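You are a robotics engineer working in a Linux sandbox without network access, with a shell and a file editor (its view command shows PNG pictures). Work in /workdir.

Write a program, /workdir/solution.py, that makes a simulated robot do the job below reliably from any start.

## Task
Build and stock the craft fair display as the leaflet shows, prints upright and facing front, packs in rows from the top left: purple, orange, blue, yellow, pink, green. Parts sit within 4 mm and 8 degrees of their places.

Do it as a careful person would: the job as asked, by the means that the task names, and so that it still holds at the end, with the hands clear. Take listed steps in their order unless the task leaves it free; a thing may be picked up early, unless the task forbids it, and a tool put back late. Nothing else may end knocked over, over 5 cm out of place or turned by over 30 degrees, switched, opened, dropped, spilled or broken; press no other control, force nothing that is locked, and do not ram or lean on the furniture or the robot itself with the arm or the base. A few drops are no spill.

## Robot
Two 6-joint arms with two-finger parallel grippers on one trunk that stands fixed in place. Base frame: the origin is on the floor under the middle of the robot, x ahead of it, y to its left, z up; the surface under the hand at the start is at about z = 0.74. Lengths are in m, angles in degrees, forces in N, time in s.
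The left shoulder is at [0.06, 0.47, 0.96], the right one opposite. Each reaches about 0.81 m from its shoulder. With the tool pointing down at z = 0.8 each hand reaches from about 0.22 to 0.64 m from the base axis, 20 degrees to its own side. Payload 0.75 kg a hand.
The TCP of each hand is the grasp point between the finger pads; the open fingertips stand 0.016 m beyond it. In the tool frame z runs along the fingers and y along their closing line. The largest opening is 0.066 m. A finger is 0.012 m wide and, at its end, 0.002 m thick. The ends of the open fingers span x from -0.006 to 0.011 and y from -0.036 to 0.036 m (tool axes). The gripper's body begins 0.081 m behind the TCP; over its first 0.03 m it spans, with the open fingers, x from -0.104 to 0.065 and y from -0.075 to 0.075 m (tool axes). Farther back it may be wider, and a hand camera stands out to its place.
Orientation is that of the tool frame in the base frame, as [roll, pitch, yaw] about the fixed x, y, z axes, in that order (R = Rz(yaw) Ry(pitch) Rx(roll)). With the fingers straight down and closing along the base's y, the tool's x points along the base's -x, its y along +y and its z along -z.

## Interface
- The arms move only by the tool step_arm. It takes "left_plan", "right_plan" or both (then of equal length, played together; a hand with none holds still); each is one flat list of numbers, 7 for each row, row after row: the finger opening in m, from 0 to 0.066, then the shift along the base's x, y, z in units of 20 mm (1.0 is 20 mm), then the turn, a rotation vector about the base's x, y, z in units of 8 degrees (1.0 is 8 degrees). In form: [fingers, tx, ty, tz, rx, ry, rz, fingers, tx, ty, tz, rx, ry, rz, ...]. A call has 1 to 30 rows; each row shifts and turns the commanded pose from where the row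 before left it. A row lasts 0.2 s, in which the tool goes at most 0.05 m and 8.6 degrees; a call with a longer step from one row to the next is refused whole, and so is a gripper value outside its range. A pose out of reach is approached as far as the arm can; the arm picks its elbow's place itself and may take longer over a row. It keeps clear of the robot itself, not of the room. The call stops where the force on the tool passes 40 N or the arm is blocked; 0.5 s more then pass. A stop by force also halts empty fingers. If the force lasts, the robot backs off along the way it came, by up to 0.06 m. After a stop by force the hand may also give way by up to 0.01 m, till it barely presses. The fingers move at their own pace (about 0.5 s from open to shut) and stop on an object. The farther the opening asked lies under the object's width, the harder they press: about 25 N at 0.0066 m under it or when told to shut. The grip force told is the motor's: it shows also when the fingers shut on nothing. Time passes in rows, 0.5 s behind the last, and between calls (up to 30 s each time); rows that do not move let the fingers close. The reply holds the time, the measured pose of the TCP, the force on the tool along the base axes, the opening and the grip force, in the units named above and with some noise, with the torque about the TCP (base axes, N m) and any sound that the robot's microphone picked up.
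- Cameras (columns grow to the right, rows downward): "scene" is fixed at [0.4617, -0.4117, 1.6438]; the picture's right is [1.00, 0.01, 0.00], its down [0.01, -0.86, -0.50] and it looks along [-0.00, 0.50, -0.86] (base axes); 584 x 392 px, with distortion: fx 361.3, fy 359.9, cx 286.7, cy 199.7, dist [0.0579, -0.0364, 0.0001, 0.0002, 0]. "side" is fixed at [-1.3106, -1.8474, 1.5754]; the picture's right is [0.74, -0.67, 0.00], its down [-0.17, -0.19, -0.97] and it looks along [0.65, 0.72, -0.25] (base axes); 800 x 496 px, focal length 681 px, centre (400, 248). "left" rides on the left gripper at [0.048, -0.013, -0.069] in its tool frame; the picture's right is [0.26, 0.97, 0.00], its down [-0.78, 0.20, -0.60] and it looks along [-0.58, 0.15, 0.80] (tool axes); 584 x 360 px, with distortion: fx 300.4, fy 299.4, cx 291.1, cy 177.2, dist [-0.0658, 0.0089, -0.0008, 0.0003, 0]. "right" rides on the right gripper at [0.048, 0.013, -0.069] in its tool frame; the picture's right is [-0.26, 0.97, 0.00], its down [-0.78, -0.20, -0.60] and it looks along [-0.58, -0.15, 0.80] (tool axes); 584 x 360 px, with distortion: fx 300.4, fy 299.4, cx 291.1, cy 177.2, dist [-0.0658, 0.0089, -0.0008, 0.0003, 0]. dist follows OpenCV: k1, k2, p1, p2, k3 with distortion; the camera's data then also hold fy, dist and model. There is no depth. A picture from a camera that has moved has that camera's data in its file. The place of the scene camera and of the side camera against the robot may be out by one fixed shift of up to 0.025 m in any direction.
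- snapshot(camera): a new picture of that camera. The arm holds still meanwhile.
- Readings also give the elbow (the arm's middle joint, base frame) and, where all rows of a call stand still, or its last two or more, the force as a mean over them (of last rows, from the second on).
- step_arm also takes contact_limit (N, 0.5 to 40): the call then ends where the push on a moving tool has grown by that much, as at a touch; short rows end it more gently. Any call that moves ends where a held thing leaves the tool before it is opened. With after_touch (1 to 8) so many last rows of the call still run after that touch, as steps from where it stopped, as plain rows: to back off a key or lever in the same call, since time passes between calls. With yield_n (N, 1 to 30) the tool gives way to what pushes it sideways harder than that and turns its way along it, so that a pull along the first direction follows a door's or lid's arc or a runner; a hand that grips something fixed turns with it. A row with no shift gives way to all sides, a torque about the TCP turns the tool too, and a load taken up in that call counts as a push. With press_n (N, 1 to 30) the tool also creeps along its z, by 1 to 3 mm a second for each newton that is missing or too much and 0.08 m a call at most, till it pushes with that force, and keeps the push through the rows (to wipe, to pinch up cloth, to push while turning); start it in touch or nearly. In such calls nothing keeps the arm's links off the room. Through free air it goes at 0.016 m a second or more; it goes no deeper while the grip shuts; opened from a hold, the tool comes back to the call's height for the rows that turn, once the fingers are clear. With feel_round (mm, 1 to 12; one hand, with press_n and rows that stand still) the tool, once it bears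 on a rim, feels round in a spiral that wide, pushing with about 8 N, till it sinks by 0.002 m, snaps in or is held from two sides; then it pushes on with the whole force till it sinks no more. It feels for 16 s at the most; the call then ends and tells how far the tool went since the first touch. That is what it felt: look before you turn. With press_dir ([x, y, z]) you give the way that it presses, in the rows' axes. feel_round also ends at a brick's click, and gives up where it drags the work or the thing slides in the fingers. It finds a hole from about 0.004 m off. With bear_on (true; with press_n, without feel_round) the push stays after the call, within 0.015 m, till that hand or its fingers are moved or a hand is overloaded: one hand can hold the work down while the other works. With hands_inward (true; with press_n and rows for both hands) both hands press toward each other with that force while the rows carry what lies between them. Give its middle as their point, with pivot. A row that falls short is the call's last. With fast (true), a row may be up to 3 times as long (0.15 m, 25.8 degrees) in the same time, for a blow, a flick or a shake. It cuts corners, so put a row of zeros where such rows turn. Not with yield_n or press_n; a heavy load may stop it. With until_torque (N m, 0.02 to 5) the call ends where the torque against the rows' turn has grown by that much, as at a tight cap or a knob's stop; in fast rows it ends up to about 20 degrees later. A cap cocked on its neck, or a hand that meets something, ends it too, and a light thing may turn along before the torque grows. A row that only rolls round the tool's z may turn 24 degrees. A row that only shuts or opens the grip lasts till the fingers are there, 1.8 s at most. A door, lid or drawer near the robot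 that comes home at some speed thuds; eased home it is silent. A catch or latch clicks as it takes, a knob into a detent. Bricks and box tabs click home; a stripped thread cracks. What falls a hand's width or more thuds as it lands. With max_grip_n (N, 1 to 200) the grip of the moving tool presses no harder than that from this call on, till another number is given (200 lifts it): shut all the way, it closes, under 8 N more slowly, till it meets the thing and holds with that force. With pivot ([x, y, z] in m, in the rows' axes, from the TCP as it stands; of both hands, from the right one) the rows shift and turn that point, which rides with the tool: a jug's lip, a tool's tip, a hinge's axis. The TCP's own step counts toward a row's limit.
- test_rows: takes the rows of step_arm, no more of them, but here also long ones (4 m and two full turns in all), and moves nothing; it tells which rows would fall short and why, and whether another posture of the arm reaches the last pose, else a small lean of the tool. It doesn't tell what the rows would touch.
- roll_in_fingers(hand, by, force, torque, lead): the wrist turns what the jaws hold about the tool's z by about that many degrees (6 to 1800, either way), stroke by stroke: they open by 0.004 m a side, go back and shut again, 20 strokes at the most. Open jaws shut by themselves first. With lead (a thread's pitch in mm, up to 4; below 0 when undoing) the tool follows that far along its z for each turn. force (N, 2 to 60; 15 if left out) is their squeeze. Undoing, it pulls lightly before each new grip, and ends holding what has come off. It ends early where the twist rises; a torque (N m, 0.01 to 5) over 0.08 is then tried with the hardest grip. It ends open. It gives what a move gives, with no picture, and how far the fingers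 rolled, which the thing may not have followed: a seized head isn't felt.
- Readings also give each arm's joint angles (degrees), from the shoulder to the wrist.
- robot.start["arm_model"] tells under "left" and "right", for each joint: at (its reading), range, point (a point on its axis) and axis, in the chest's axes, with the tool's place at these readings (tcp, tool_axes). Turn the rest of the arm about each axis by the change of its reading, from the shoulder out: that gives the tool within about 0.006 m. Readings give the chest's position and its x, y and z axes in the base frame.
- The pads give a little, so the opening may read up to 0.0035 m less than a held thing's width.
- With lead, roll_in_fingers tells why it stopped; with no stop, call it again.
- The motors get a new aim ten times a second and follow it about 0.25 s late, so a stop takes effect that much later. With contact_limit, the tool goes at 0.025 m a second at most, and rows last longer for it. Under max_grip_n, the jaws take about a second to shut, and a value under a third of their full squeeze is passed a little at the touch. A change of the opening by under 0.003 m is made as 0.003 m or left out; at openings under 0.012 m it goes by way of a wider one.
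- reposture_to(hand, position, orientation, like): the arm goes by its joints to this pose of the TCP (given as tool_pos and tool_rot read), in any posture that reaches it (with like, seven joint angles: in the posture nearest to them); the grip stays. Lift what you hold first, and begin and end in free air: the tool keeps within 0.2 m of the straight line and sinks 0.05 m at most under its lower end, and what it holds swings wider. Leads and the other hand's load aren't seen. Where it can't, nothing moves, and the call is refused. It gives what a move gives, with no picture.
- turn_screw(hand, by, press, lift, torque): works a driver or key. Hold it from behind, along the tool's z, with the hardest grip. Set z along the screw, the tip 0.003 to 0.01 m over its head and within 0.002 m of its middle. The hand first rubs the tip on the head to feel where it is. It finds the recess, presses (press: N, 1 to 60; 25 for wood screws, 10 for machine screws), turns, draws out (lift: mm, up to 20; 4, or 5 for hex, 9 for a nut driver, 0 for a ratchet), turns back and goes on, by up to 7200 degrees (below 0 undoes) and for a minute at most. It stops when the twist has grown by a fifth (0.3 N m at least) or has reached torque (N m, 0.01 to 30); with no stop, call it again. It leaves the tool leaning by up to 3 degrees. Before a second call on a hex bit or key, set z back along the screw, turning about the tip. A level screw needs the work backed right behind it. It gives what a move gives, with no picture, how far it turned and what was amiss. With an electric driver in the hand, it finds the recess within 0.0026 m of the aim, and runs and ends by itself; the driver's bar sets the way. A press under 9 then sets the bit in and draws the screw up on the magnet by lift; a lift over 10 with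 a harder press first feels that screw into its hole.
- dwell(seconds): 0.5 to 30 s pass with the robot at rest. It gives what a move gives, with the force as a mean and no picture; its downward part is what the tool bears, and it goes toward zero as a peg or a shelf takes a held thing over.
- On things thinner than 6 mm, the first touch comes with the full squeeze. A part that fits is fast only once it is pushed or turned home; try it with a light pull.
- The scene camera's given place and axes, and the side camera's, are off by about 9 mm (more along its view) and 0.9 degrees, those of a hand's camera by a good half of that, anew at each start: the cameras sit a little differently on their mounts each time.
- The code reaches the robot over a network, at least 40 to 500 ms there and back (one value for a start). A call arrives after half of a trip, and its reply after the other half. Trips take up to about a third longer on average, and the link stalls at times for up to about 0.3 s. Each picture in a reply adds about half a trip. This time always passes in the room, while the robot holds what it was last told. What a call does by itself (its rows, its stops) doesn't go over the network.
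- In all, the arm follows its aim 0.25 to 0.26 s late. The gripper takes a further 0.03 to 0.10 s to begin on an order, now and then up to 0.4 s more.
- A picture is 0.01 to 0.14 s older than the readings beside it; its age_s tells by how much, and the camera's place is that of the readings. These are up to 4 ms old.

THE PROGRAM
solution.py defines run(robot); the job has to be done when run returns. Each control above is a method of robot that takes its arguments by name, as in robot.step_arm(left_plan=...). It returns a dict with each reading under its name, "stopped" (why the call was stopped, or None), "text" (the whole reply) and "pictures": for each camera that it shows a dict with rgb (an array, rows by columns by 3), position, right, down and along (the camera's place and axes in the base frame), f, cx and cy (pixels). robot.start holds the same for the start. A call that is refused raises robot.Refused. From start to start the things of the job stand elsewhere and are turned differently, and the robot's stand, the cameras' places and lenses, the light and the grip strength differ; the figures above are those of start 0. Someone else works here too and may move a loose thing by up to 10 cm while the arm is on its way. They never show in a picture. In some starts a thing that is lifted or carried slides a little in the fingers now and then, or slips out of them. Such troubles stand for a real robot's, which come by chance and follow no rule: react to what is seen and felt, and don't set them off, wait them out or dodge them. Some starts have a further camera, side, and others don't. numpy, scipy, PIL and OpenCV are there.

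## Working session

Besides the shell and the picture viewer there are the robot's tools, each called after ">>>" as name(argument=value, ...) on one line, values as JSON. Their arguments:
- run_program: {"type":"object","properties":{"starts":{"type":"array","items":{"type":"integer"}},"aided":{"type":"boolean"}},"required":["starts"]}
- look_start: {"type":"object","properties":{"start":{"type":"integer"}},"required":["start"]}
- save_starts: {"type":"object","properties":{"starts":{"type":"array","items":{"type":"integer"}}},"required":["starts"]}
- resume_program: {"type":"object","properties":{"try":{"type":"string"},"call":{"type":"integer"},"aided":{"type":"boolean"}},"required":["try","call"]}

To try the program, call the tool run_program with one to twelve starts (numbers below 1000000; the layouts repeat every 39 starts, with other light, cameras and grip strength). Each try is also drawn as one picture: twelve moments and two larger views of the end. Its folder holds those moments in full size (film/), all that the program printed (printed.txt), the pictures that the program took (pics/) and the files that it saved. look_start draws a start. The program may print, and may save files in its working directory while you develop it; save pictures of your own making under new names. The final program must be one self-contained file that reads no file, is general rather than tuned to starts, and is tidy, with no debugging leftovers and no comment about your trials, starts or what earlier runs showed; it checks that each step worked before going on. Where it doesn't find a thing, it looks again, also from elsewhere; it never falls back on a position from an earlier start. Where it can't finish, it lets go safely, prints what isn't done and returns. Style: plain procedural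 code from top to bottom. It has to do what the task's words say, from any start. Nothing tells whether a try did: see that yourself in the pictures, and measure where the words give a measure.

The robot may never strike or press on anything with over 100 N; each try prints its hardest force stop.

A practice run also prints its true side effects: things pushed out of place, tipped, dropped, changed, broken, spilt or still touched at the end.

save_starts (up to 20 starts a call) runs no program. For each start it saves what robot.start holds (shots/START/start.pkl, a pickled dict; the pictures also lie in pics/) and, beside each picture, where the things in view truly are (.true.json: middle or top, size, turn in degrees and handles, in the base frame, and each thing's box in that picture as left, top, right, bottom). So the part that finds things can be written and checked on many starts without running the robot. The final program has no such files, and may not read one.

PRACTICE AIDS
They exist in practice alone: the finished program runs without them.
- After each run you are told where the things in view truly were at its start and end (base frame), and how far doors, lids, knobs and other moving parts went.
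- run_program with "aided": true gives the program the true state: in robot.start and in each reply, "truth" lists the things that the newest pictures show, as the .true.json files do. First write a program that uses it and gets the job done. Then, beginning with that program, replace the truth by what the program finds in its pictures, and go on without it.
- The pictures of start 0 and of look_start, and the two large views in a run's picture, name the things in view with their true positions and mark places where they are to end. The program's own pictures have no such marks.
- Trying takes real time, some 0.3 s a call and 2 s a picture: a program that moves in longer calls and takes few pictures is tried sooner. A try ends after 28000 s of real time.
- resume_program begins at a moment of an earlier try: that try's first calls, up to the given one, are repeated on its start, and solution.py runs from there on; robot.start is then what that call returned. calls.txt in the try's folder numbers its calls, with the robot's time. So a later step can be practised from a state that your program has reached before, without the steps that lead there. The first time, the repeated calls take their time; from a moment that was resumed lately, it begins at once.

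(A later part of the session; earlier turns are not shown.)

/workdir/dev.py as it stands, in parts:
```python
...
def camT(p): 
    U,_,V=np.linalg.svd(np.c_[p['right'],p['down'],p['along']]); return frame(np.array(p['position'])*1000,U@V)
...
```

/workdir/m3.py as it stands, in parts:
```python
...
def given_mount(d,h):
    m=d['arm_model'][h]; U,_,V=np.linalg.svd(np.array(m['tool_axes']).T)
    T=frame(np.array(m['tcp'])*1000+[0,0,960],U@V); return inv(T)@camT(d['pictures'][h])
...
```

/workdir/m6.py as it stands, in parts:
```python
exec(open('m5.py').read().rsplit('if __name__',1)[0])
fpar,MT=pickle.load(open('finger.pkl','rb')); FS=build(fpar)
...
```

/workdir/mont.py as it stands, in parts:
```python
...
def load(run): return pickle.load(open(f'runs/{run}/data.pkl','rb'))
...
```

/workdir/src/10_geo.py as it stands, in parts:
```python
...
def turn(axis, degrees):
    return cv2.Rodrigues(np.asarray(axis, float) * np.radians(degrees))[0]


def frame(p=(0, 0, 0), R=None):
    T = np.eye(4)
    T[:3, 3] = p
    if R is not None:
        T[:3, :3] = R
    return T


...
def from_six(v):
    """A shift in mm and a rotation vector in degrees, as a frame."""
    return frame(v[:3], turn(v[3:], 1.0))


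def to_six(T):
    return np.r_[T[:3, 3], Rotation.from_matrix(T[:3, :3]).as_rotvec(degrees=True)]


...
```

View /workdir/v/a.png

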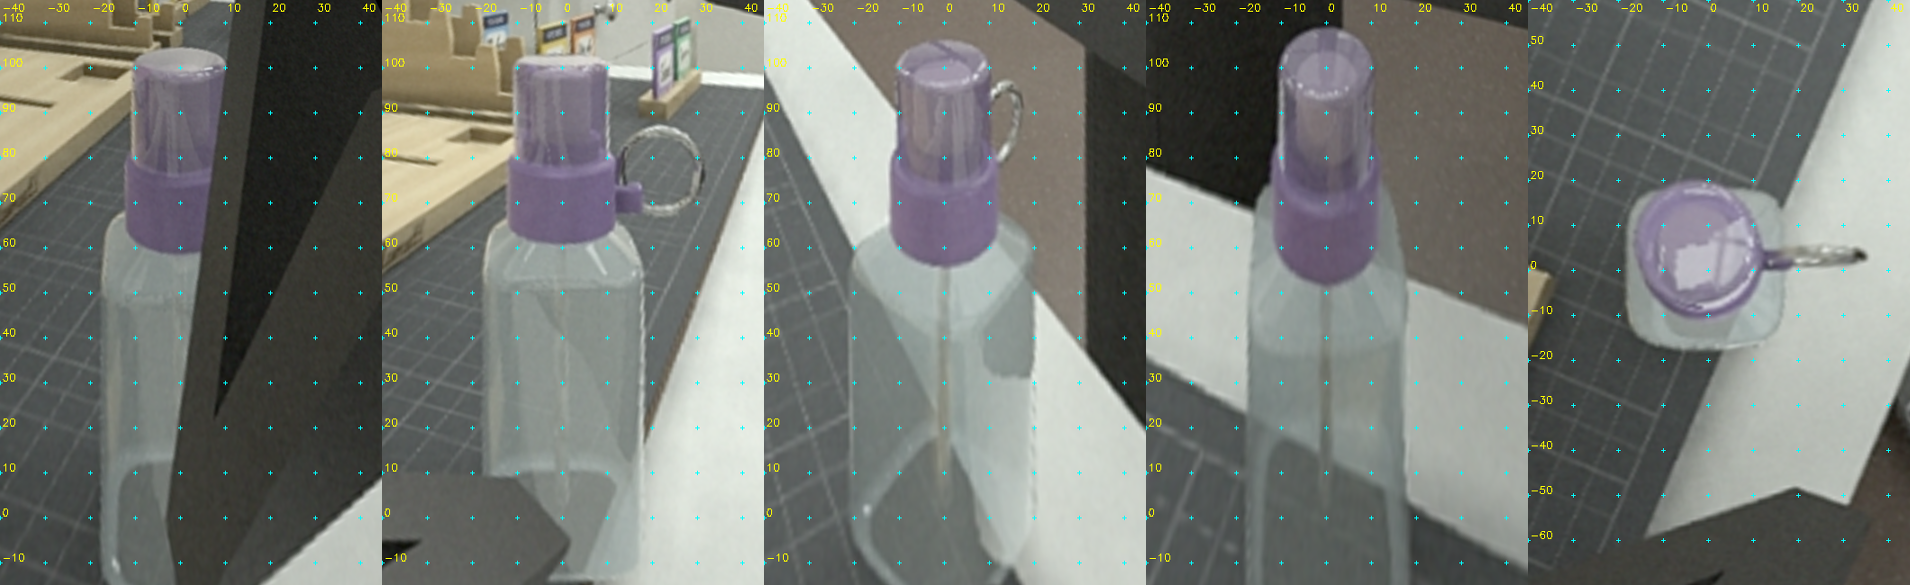

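```bash
cd /workdir && cat > lay2.py <<'E'
import json,glob,numpy as np,pickle
LAY={}
for s in range(39):
    T={}
    for f in sorted(glob.glob(f'shots/{s}/pics/*.true.json')):
        for t in json.load(open(f))['things']: T[(t['name'],tuple(t['centre']))]=t
    b=[np.array(k[1]) for k in T if k[0]=='display base'][0]*1000-[0,0,7]
    rel=lambda k:(*(np.array(k[1])*1000-b).round().astype(int).tolist(),T[k]['yaw'],T[k]['tilt'])
    LAY[s]=dict(base=b,spray=[rel(k) for k in T if 'spray' in k[0]],shelves=[rel(k) for k in T if 'shelf' in k[0]])
    f=lambda r:'(%d,%d,%d|%d%s)'%(*r[:4],' t%d'%r[4] if r[4] else '')
    print(s,*b[:2].astype(int),*map(f,LAY[s]['spray']),'sh',*map(f,LAY[s]['shelves']),*[k[0] for k in T if not any(w in k[0] for w in('spray','shelf','pack','side','display','sign','tag'))])
pickle.dump(LAY,open('lay.pkl','wb'))
E
python lay2.py
```

```text
0 495 106 (-188,83,51|-157) sh (-163,290,11|-97) (-60,312,11|-90) (112,250,11|90)
1 495 56 (-151,-270,51|93) sh (-115,314,11|-88) (-60,312,11|-90) (-5,310,11|-92)
2 495 56 (-141,-6,51|-18) sh (-115,314,11|-88) (-170,214,11|-95) (-26,411,11|-103)
3 495 56 (-178,-141,51|-83) sh (-154,326,11|113) (-60,312,11|-90) (-5,310,11|-92)
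4 495 56 (-138,-166,51|-170) sh (-146,315,11|75) (50,355,11|90) (128,388,11|-95)
5 495 56 (-186,-396,51|142) sh (-164,369,11|103) (-60,312,11|-90) (36,334,11|-88)
6 445 156 (125,-137,51|-24) sh (154,379,2|-90 t90) (-60,312,11|-90) (31,394,11|78)
7 495 106 (-186,-356,51|152) sh (-164,160,11|-85) (125,346,11|-88) (23,373,11|-93)
8 495 56 (-170,-406,51|17) sh (-115,314,11|-88) (-174,306,11|-91) (3,297,11|-57)
9 495 56 (-178,-332,51|-115) sh (-158,317,11|65) (-69,377,11|89) (153,269,2|90 t90)
10 495 106 (-171,-28,51|-134) sh (-184,366,11|-80) (-60,312,11|-90) (-5,310,11|-92)
11 495 56 (-171,-182,51|-109) sh (-169,367,11|55) (-174,82,11|-81) (39,373,11|88)
12 495 56 (-178,-385,51|50) sh (49,342,11|-89) (-60,312,11|-90) (-162,316,11|-85)
13 495 56 (120,-140,51|-124) sh (-162,319,11|60) (-47,323,11|-91) (-5,310,11|-92)
14 495 56 (-176,-407,51|-158) sh (-115,314,11|-88) (-170,309,11|-85) (-5,310,11|-92)
15 545 56 (-155,-146,51|-62) sh (-115,314,11|-88) (-60,312,11|-90) (-5,310,11|-92)
16 495 56 (-175,-3,51|82) sh (-155,309,11|-77) (-60,312,11|-90) (37,368,11|102)
17 545 56 (121,-328,51|121) sh (-150,304,11|101) (-24,400,11|98) (37,388,11|-89)
18 495 56 (-170,-371,51|44) sh (-115,314,11|-88) (-58,368,11|-96) (-170,350,11|-90)
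19 495 106 (-157,-43,51|-65) sh (-131,368,11|100) (-61,360,11|88) (-5,310,11|-92)
20 495 56 (133,-213,51|44) sh (-151,278,11|-112) (-60,312,11|-90) (-5,310,11|-92)
21 545 56 (195,-241,17|0 t90) sh (-163,297,11|83) (-60,312,11|-90) (27,367,11|-73)
22 495 56 (-181,-306,51|75) sh (-137,362,11|77) (-60,312,11|-90) (-5,310,11|-92)
23 495 56 (-66,-295,51|92) sh (-128,345,11|-73) (-60,312,11|-90) (135,312,10|97 t18)
24 495 56 (-177,-176,51|71) sh (-165,311,11|106) (127,386,11|88) (33,298,11|-102)
25 445 56 (-63,-329,51|51) sh (-135,369,11|-106) (-60,312,11|-90) (-5,310,11|-92)
26 545 56 (-179,-330,51|97) sh (-140,365,11|111) (-60,312,11|-90) (-23,382,11|89)
27 495 56 (-162,-308,51|32) sh (-115,314,11|-88) (-181,169,11|-85) (136,271,10|-100 t14)
28 445 106 (-145,-122,51|-19) sh (-104,261,11|91) (-60,312,11|-90) (-5,310,11|-92)
29 495 106 (-161,-203,51|18) sh (-157,283,11|-120) (5,362,11|-118) (128,143,11|-97)
30 495 56 (-168,-124,51|20) sh (-2,294,11|-98) (-60,312,11|-90) (-169,144,11|89)
31 495 56 (-97,-252,51|178) sh (-172,315,11|-121) (-60,312,11|-90) (-5,310,11|-92)
32 545 56 (-144,27,51|20) sh (-115,314,11|-88) (-60,312,11|-90) (2,301,11|86)
33 445 106 (120,-47,51|90) sh (-112,284,11|-88) (-162,214,11|94) (37,355,11|101)
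34 545 56 (-73,-298,51|-78) sh (-179,377,11|67) (-60,312,11|-90) (-10,364,11|93)
35 495 56 (-168,-2,51|60) sh (-127,352,11|85) (-60,312,11|-90) (-13,298,11|85)
36 495 56 (37,-323,51|1) sh (-138,366,11|-114) (-60,312,11|-90) (-5,310,11|-92)
37 495 56 (-115,-43,51|98) sh (-179,371,11|-99) (-52,366,11|91) (26,303,11|82)
38 495 56 (-111,-231,51|11) sh (-173,115,11|84) (-129,335,11|-128) (136,257,10|79 t14)
```

```bash
cd /workdir && python -c "
import pickle
C,par=pickle.load(open('cams2.pkl','rb')); print(', '.join(f'{k}={v:.1f}' for k,v in par.items()))
d=pickle.load(open('shots/0/start.pkl','rb')); print(d.keys()); print({k:v for k,v in d['pictures']['left'].items() if k!='rgb'}); print(d['arm_model']['left']['tcp'],d['arm_model']['left']['tool_axes'])
import numpy as np
print(np.unique([pickle.load(open(f'shots/{s}/start.pkl','rb'))['chest position'] for s in range(39)],axis=0)[[0,-1]])
"; tail -3 runs/009_start3/calls.txt; ls -la --time-style=full-iso runs/009_start3 | head -20; python - <<'E'
import cv2,numpy as np
ims=[cv2.imread(f'/workdir/shots/{s}/pics/000_scene.png') for s in (6,9,15,21,23,29)]
ims=[cv2.resize(i,(584,392)) for i in ims]
cv2.imwrite('/workdir/v/a.png',np.vstack([np.hstack(ims[:3]),np.hstack(ims[3:])]))
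E
```

```text
mz=-0.8, mx0=-190.0, mx1=130.1, my=435.2, bx=75.9, by=169.9, bz=13.8, sx=-0.1, sl=45.6, sy=85.0, sw=3.5, sc=1.6, tx=-48.0, tw=2.0, ty=141.0, tl=23.5, px=-42.5, py=-142.2, pw=18.2, hpx=11.0, hpy=36.9, hpz=13.5, htx=10.5, hty=29.5, htz=13.6, hsx=11.1, hsy=117.1, hsz=15.3, hr0=-57.0, hr1=87.1, hry=14.0, hrz=13.5, kx=2.0, ky=29.7, kz=63.2, kb0=49.6, kb1=62.9, gz=65.4, az=61.6, ab=55.3, ny=85.1, nw=3.8, nc=1.8, nd=5.0, fx=10.0, fz=21.9, fw=2.8, fy=40.0, fl=31.1, fc=1.5, x0=-54.9, x1=86.0, z0=13.3, zt=163.6, gx=75.1, gw=2.5, gc=2.0, gb=139.8, xt=64.2, s0=-33.0, sd=38.1, h0=25.5, hd=24.0, ww=10.6, rh=13.9, lh=10.0, lc=2.0, lf=24.1, th=3.0
dict_keys(['stopped', 'text', 'clock', 'left_tool_pos', 'left_tool_rot', 'left_ft_force', 'left_moment', 'left_width', 'left_grasp_force', 'left_joint angles', 'left_elbow', 'right_tool_pos', 'right_tool_rot', 'right_ft_force', 'right_moment', 'right_width', 'right_grasp_force', 'right_joint angles', 'right_elbow', 'chest position', 'chest axes', 'pictures', 'arm_model'])
{'position': array([0.329 , 0.1673, 1.0658]), 'right': array([-0.2512,  0.9678,  0.0132]), 'down': array([0.783 , 0.1952, 0.5905]), 'along': array([ 0.5689,  0.1588, -0.8069]), 'f': 300.4, 'cx': 291.1, 'cy': 177.2, 'fy': 299.4, 'dist': array([-0.0658,  0.0089, -0.0008,  0.0003,  0.    ]), 'model': 'radial', 'age_s': 0.024}
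[0.3762, 0.1807, 0.0359] [[-0.9999, 0.0042, 0.0099], [0.0043, 0.9999, 0.0107], [-0.0099, 0.0108, -0.9999]]
[[-2.000e-04 -2.000e-04  9.601e-01]
 [ 2.000e-04  1.000e-04  9.601e-01]]
171 207.1 s step_arm
172 208.3 s step_arm
173 214.2 s step_arm
total 4516
drwxr-xr-x 4 agent agent    4096 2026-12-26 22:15:02.308694657 +0000 .
drwxr-xr-x 9 agent agent    4096 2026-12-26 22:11:03.504685928 +0000 ..
-rw-r--r-- 1 agent agent    3440 1970-01-01 00:00:00.000000000 +0000 calls.txt
-rw-r--r-- 1 agent agent 3215154 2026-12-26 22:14:49.513321976 +0000 data.pkl
drwxr-xr-x 2 agent agent    4096 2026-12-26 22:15:02.292694656 +0000 film
-rw-r--r-- 1 agent agent 1377288 1970-01-01 00:00:00.000000000 +0000 film.png
drwxr-xr-x 2 agent agent    4096 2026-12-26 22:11:04.227327544 +0000 pics
-rw-r--r-- 1 agent agent       0 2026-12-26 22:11:04.156685952 +0000 printed.txt
-rw-r--r-- 1 agent agent    6054 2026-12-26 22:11:03.509647657 +0000 solution.py
```

View /workdir/v/a.png

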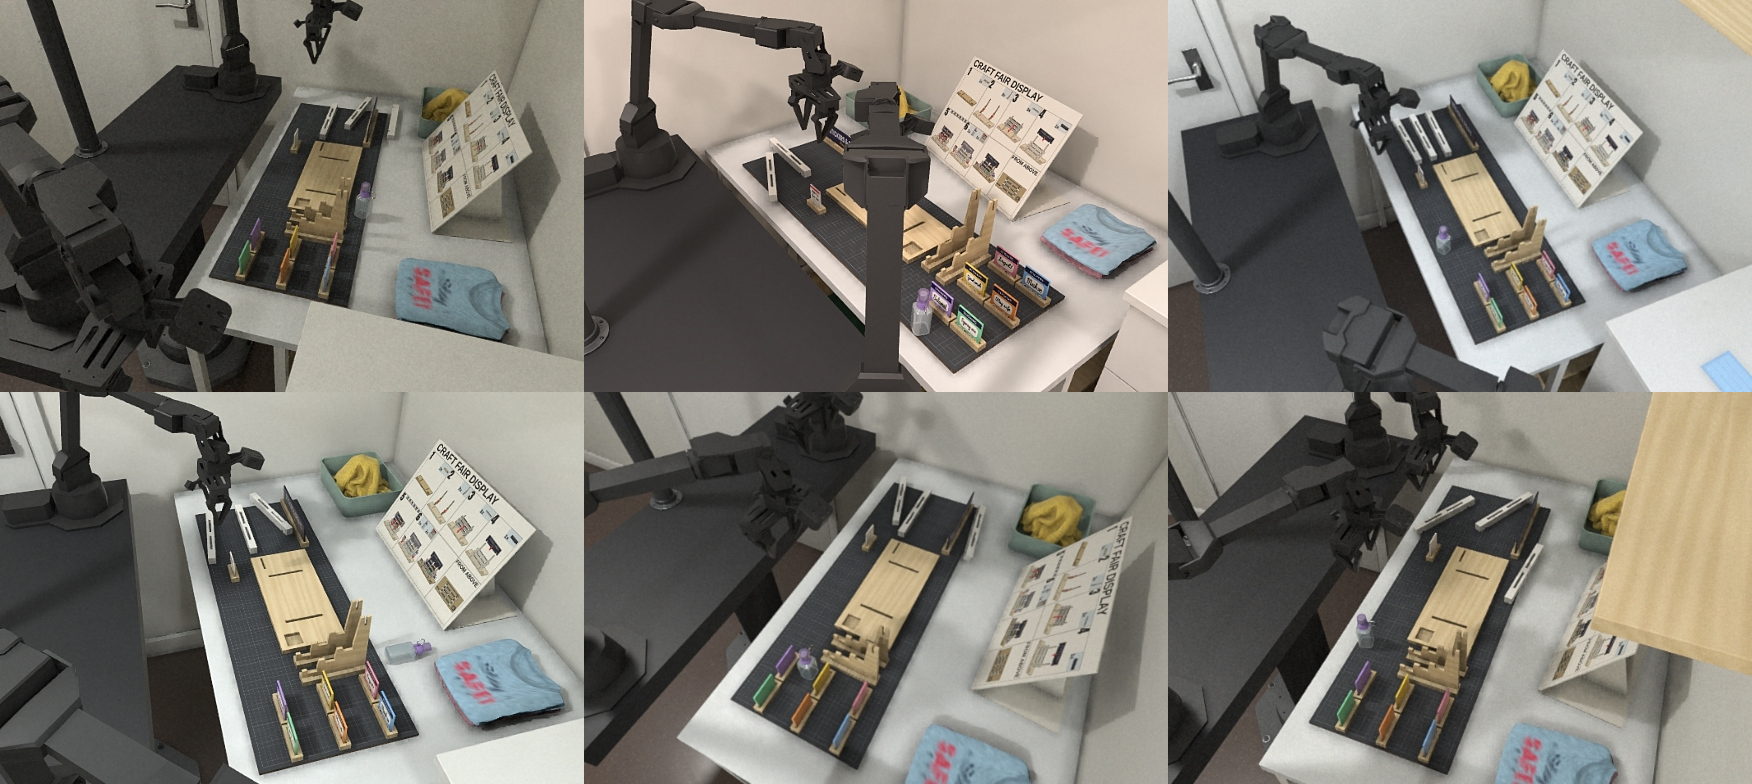

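```bash
cd /workdir && for r in runs/*; do s=$(stat -c %Y $r/solution.py); e=$(stat -c %Y $r/data.pkl 2>/dev/null); f=$(stat -c %Y $r/film); echo $r $((e-s)) $((f-s)) $(tail -1 $r/calls.txt) $(grep -c snap $r/calls.txt); done; nproc; ls -la --time-style=full-iso runs/006_start0/pics | sed -n 4,30p | awk '{print $7,$9}' | grep png
```

```text
runs/002_start1 0 0
runs/004_start0 16 22 13 13.6 s snapshot 6
runs/005_start0 -1798320849 94 80 97.0 s dwell 0
runs/006_start0 310 326 129 290.1 s step_arm 31
runs/007_start0 99 106 43 87.3 s snapshot 16
runs/008_start3 -1798322627 84 74 78.7 s step_arm 0
runs/009_start3 226 239 173 214.2 s step_arm 0
2
00:00:00.000000000 000_left.png
00:00:00.000000000 000_right.png
00:00:00.000000000 000_scene.png
00:00:00.000000000 000_side.png
00:00:00.000000000 005_left.png
00:00:00.000000000 010_left.png
00:00:00.000000000 015_left.png
00:00:00.000000000 020_left.png
00:00:00.000000000 025_left.png
00:00:00.000000000 031_left.png
00:00:00.000000000 036_left.png
00:00:00.000000000 041_left.png
00:00:00.000000000 046_left.pngstat: cannot statx 'runs/002_start1/solution.py': No such file or directory
stat: cannot statx 'runs/002_start1/film': No such file or directory
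tail: cannot open 'runs/002_start1/calls.txt' for reading: No such file or directory
grep: runs/002_start1/calls.txt: No such file or directory
```

```bash
cd /workdir
cat > a2.py <<'E'
exec(open('m6.py').read().rsplit('if __name__',1)[0])
from scipy.optimize import least_squares
ns={}; exec(open('lib0.py').read(),ns); exec(open('kin0.py').read(),ns)
d=load('006_start0'); P=d['pics']; C,par=pickle.load(open('cams2.pkl','rb'))
def links(s,q):
    R1=turn(Z,s*q[0]); R2=R1@turn(Y,q[1]); e=R2@[59.5,0,300]; R3=R2@turn(Y,q[2]); w=e+R3@[0,0,300]; R4=R3@turn(Z,s*q[3]); R5=R4@turn(Y,q[4]); R6=R5@turn(Z,s*q[5])
    return frame(w+R6[:,2]*199.8,R6),[s*Z,R1[:,1],R2[:,1],s*R3[:,2],R4[:,1],s*R5[:,2]],[0*w,0*w,e,w,w,w]
def tau(s,q):
    T,ax,pt=links(s,q); ms=[(0.9,pt[2]*.7),(0.75,pt[2]*.45+pt[3]*.55),(.65,put(T,[-15,0,-120]))]
    return np.array([sum(m*ax[j]@np.cross(p-pt[j],-Z)*9.81e-3 for m,p in ms[[0,0,1,2,2,2][j]:]) for j in range(6)])
for h,s in (('left',-1),('right',1)):
    G=given_mount(d['start'],h); D=[]
    for p,T in zip(P,C):
        if p['cam']==h:
            Tr=camT(p['r']['pictures'][h])@inv(G); D.append((ns['ik'](h,Tr[:3,3]/1000,Tr[:3,:3]),T))
    B=frame(np.array([60,-s*470,960])-O)
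    for mode in (0,1,2,3):
        def res(x,ret=False):
            out=[]
            for q,T in D:
                t=tau(s,q); dq=x[6:12]+(mode&1)*x[12:18]*t+(mode>>1)*x[18:24]*np.tanh(t/.03)
                out.append(to_six(inv(B@from_six(x[:6])@links(s,q+dq)[0]@from_six(x[24:30]))@T))
            out=np.array(out)
            return out if ret else np.r_[(out/[.5,.5,.5,.15,.15,.15]).ravel(),x/np.r_[1,1,1,.05,.05,.2,[3]*6,[1]*6,[.3]*6,.3,.3,.3,.15,.15,.15]]
        x=least_squares(res,np.zeros(30)).x
        print(h,len(D),mode,res(x,True).std(0),'|',x[6:12],x[12:18],x[18:24],x[24:])
        if mode==3:
            for (q,T) in D[:22]:
                Tt=inv(B@from_six(x[:6]))@T; qt=ns['ik'](h,Tt[:3,3]/1000+ns['SH'][h],Tt[:3,:3]); 
                if h=='left' and qt is not None: print(q.round(0),qt-q-x[6:12],tau(s,q)[1:])
E
python a2.py
```

```text
left 21 0 [0.1856 0.2445 0.2993 0.075  0.0731 0.046 ] | [-0.4638  0.0772 -0.543   1.5342  1.255  -2.6386] [-0. -0. -0.  0. -0. -0.] [ 0. -0.  0. -0.  0.  0.] [-0.608   0.0568  0.2366 -0.0814 -0.16    0.0066]
left 21 1 [0.1923 0.2533 0.3317 0.0833 0.0553 0.0473] | [-0.4644  0.3084 -0.6428  1.5224  1.2358 -2.6495] [ 0.     -0.0201  0.0102 -0.1936 -0.2364  0.129 ] [-0. -0. -0.  0. -0.  0.] [-0.5229  0.0693  0.1073 -0.0705 -0.1585  0.0066]
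left 21 2 [0.2104 0.25   0.3075 0.0758 0.0599 0.0455] | [-0.4647  0.0685 -0.5387  1.5326  1.2588 -2.6431] [-0.  0. -0. -0.  0. -0.] [ 0.      0.0007 -0.0054 -0.014  -0.0266  0.0151] [-0.6094  0.0368  0.1838 -0.079  -0.153   0.0066]
left 21 3 [0.1855 0.2476 0.3331 0.0842 0.0586 0.0459] | [-0.4644  0.3107 -0.6393  1.5259  1.2304 -2.6502] [-0.     -0.0204  0.0112 -0.2461 -0.2891  0.2412] [ 0.      0.0031 -0.0064  0.014   0.0122 -0.0114] [-0.5179  0.0741  0.1077 -0.071  -0.1575  0.0066]
[26. 25. 90. 23. 69. 14.] [-0.0223 -0.1758  0.1147 -0.0153 -0.1974 -0.1111] [ 6.5217  2.9099 -0.1391  0.0412  0.0313]
[ 23.  33.  92.  20.  56. -46.] [ 0.0427 -0.2293  0.2818  0.2389 -0.4085 -0.1822] [ 6.8826  2.632  -0.1593  0.039   0.0218]
[26. 45. 69. 22. 83. 25.] [ 0.0027 -0.0796 -0.1157 -0.0922 -0.037   0.0133] [ 7.8453  2.788  -0.1352 -0.0786  0.0173]
[29. 22. 76. 29. 86. 30.] [-0.0662 -0.1763  0.1315 -0.0688 -0.1722 -0.1243] [ 6.4849  3.1525 -0.1994  0.0344  0.0363]
[20. 43. 80. 24. 81. 20.] [ 0.0143 -0.0177 -0.1298 -0.0614 -0.0122  0.0058] [ 7.4425  2.514  -0.1379 -0.1334  0.0164]
[ 30.  57.  43.  45.  78. -68.] [ 0.0253 -0.4018  0.4866  0.2401 -0.3398 -0.1385] [ 8.8263  3.1634 -0.403   0.0096  0.028 ]
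[ 35.  48.  54.  42.  70. -41.] [ 0.0246 -0.185   0.0868  0.1826 -0.2013 -0.027 ] [ 8.4913  3.2334 -0.3421  0.0814  0.0441]
[ 40.  57.  37.  27.  57. -50.] [-0.0369 -0.2689  0.1842  0.2702 -0.2333 -0.1195] [ 9.0768  3.4323 -0.2435  0.2699 -0.0036]
[ 45.  56.  41.  20.  66. -49.] [ 0.0046 -0.0968 -0.1356  0.2137 -0.1362  0.0325] [ 8.9465  3.3111 -0.2163  0.1888  0.0029]
[ 1. 24. 98. 13. 82.  3.] [-0.0075 -0.1113  0.067  -0.0835 -0.1822 -0.0391] [ 6.0488  2.5619 -0.0924 -0.1197  0.0169]
[ 15.  -3. 146. -22.  20.  17.] [-0.0629 -0.0033  0.0334 -0.1289 -0.292   0.0209] [ 2.9795  2.1253  0.0353  0.2128 -0.0133]
[-22.  35.  96.  37.  94. -23.] [ 0.1351 -0.2229  0.0968 -0.0548 -0.2798  0.1321] [ 6.5386  2.118  -0.2548 -0.3105  0.0663]
[ 16.  10. 129. -52.  20.  38.] [ 0.0588 -0.011   0.0992 -1.1323 -0.1795  1.205 ] [ 4.5726  2.328   0.0754  0.1207 -0.0322]
[-2. 27. 84. 18. 75. -6.] [ 0.1103 -0.1385  0.0589 -0.1733 -0.2458  0.1536] [ 6.7717  2.9665 -0.1425  0.0278  0.0284]
[19. 30. 91. -3. 50. 18.] [ 0.0414 -0.1044  0.1229 -0.178  -0.3489  0.132 ] [ 6.8689  2.8274  0.041   0.1639 -0.0004]
[ 34.  19. 106.  10.  69.   1.] [-0.0466 -0.0619 -0.101   0.0365  0.0175 -0.1081] [ 5.6188  2.5225 -0.0613 -0.0358  0.0131]
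[ 38.   2. 137.  -3.  27. -17.] [-0.0677 -0.1703  0.0896  0.2889 -0.2364 -0.3231] [ 3.6783  2.2846 -0.0138  0.2156 -0.01  ]
[  8.  25. 134.  69.  70. -77.] [ 0.1374 -0.2062 -0.015   0.1916 -0.0105  0.1676] [ 4.6876  1.0972 -0.1666 -0.4158  0.0851]
[ 30.  14. 108.  37.  75.  31.] [-0.1294 -0.0636 -0.0695 -0.0842  0.1197 -0.1008] [ 5.229   2.6069 -0.2033 -0.1055  0.0251]
[ 18.  42.  86.  34. 106. -43.] [ 0.0521 -0.1482  0.0075  0.1427 -0.0872  0.0837] [ 7.0272  2.1699 -0.269  -0.3627  0.0818]
[ 15.  28. 108.  60.  76.  83.] [ 0.003  -0.0656 -0.0454 -0.1149  0.1593 -0.0029] [ 5.8807  2.0704 -0.2684 -0.3013 -0.0502]
right 10 0 [0.3418 0.2255 0.2139 0.0525 0.0922 0.0373] | [-1.4214 -0.1981  0.013   4.4204 -0.3677 -2.6782] [-0. -0. -0. -0.  0. -0.] [ 0. -0. -0.  0. -0.  0.] [ 0.1302  0.1602 -0.11    0.015  -0.1147 -0.0067]
right 10 1 [0.3626 0.2166 0.2092 0.0373 0.0757 0.0337] | [-1.4108 -0.1551  0.0559  4.4187 -0.389  -2.6727] [-0.     -0.0039 -0.0164 -0.1315 -0.1624 -0.0445] [ 0.  0.  0. -0.  0. -0.] [ 0.122   0.1559 -0.1795  0.0298 -0.1097 -0.0067]
right 10 2 [0.3667 0.2154 0.215  0.0502 0.0762 0.0276] | [-1.4175 -0.1972  0.0164  4.4111 -0.3793 -2.677 ] [ 0. -0.  0. -0. -0. -0.] [-0.     -0.002   0.0002 -0.0323 -0.0203  0.0062] [ 0.1313  0.1581 -0.1498  0.0282 -0.108  -0.0067]
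right 10 3 [0.3563 0.2224 0.2073 0.0445 0.0722 0.0288] | [-1.4175 -0.1454  0.0494  4.4156 -0.3989 -2.6826] [-0.     -0.0057 -0.0094 -0.0126 -0.3665 -0.0733] [-0.     -0.0015  0.0005 -0.0312  0.042   0.005 ] [ 0.1194  0.1572 -0.1807  0.0302 -0.1074 -0.0067]
```

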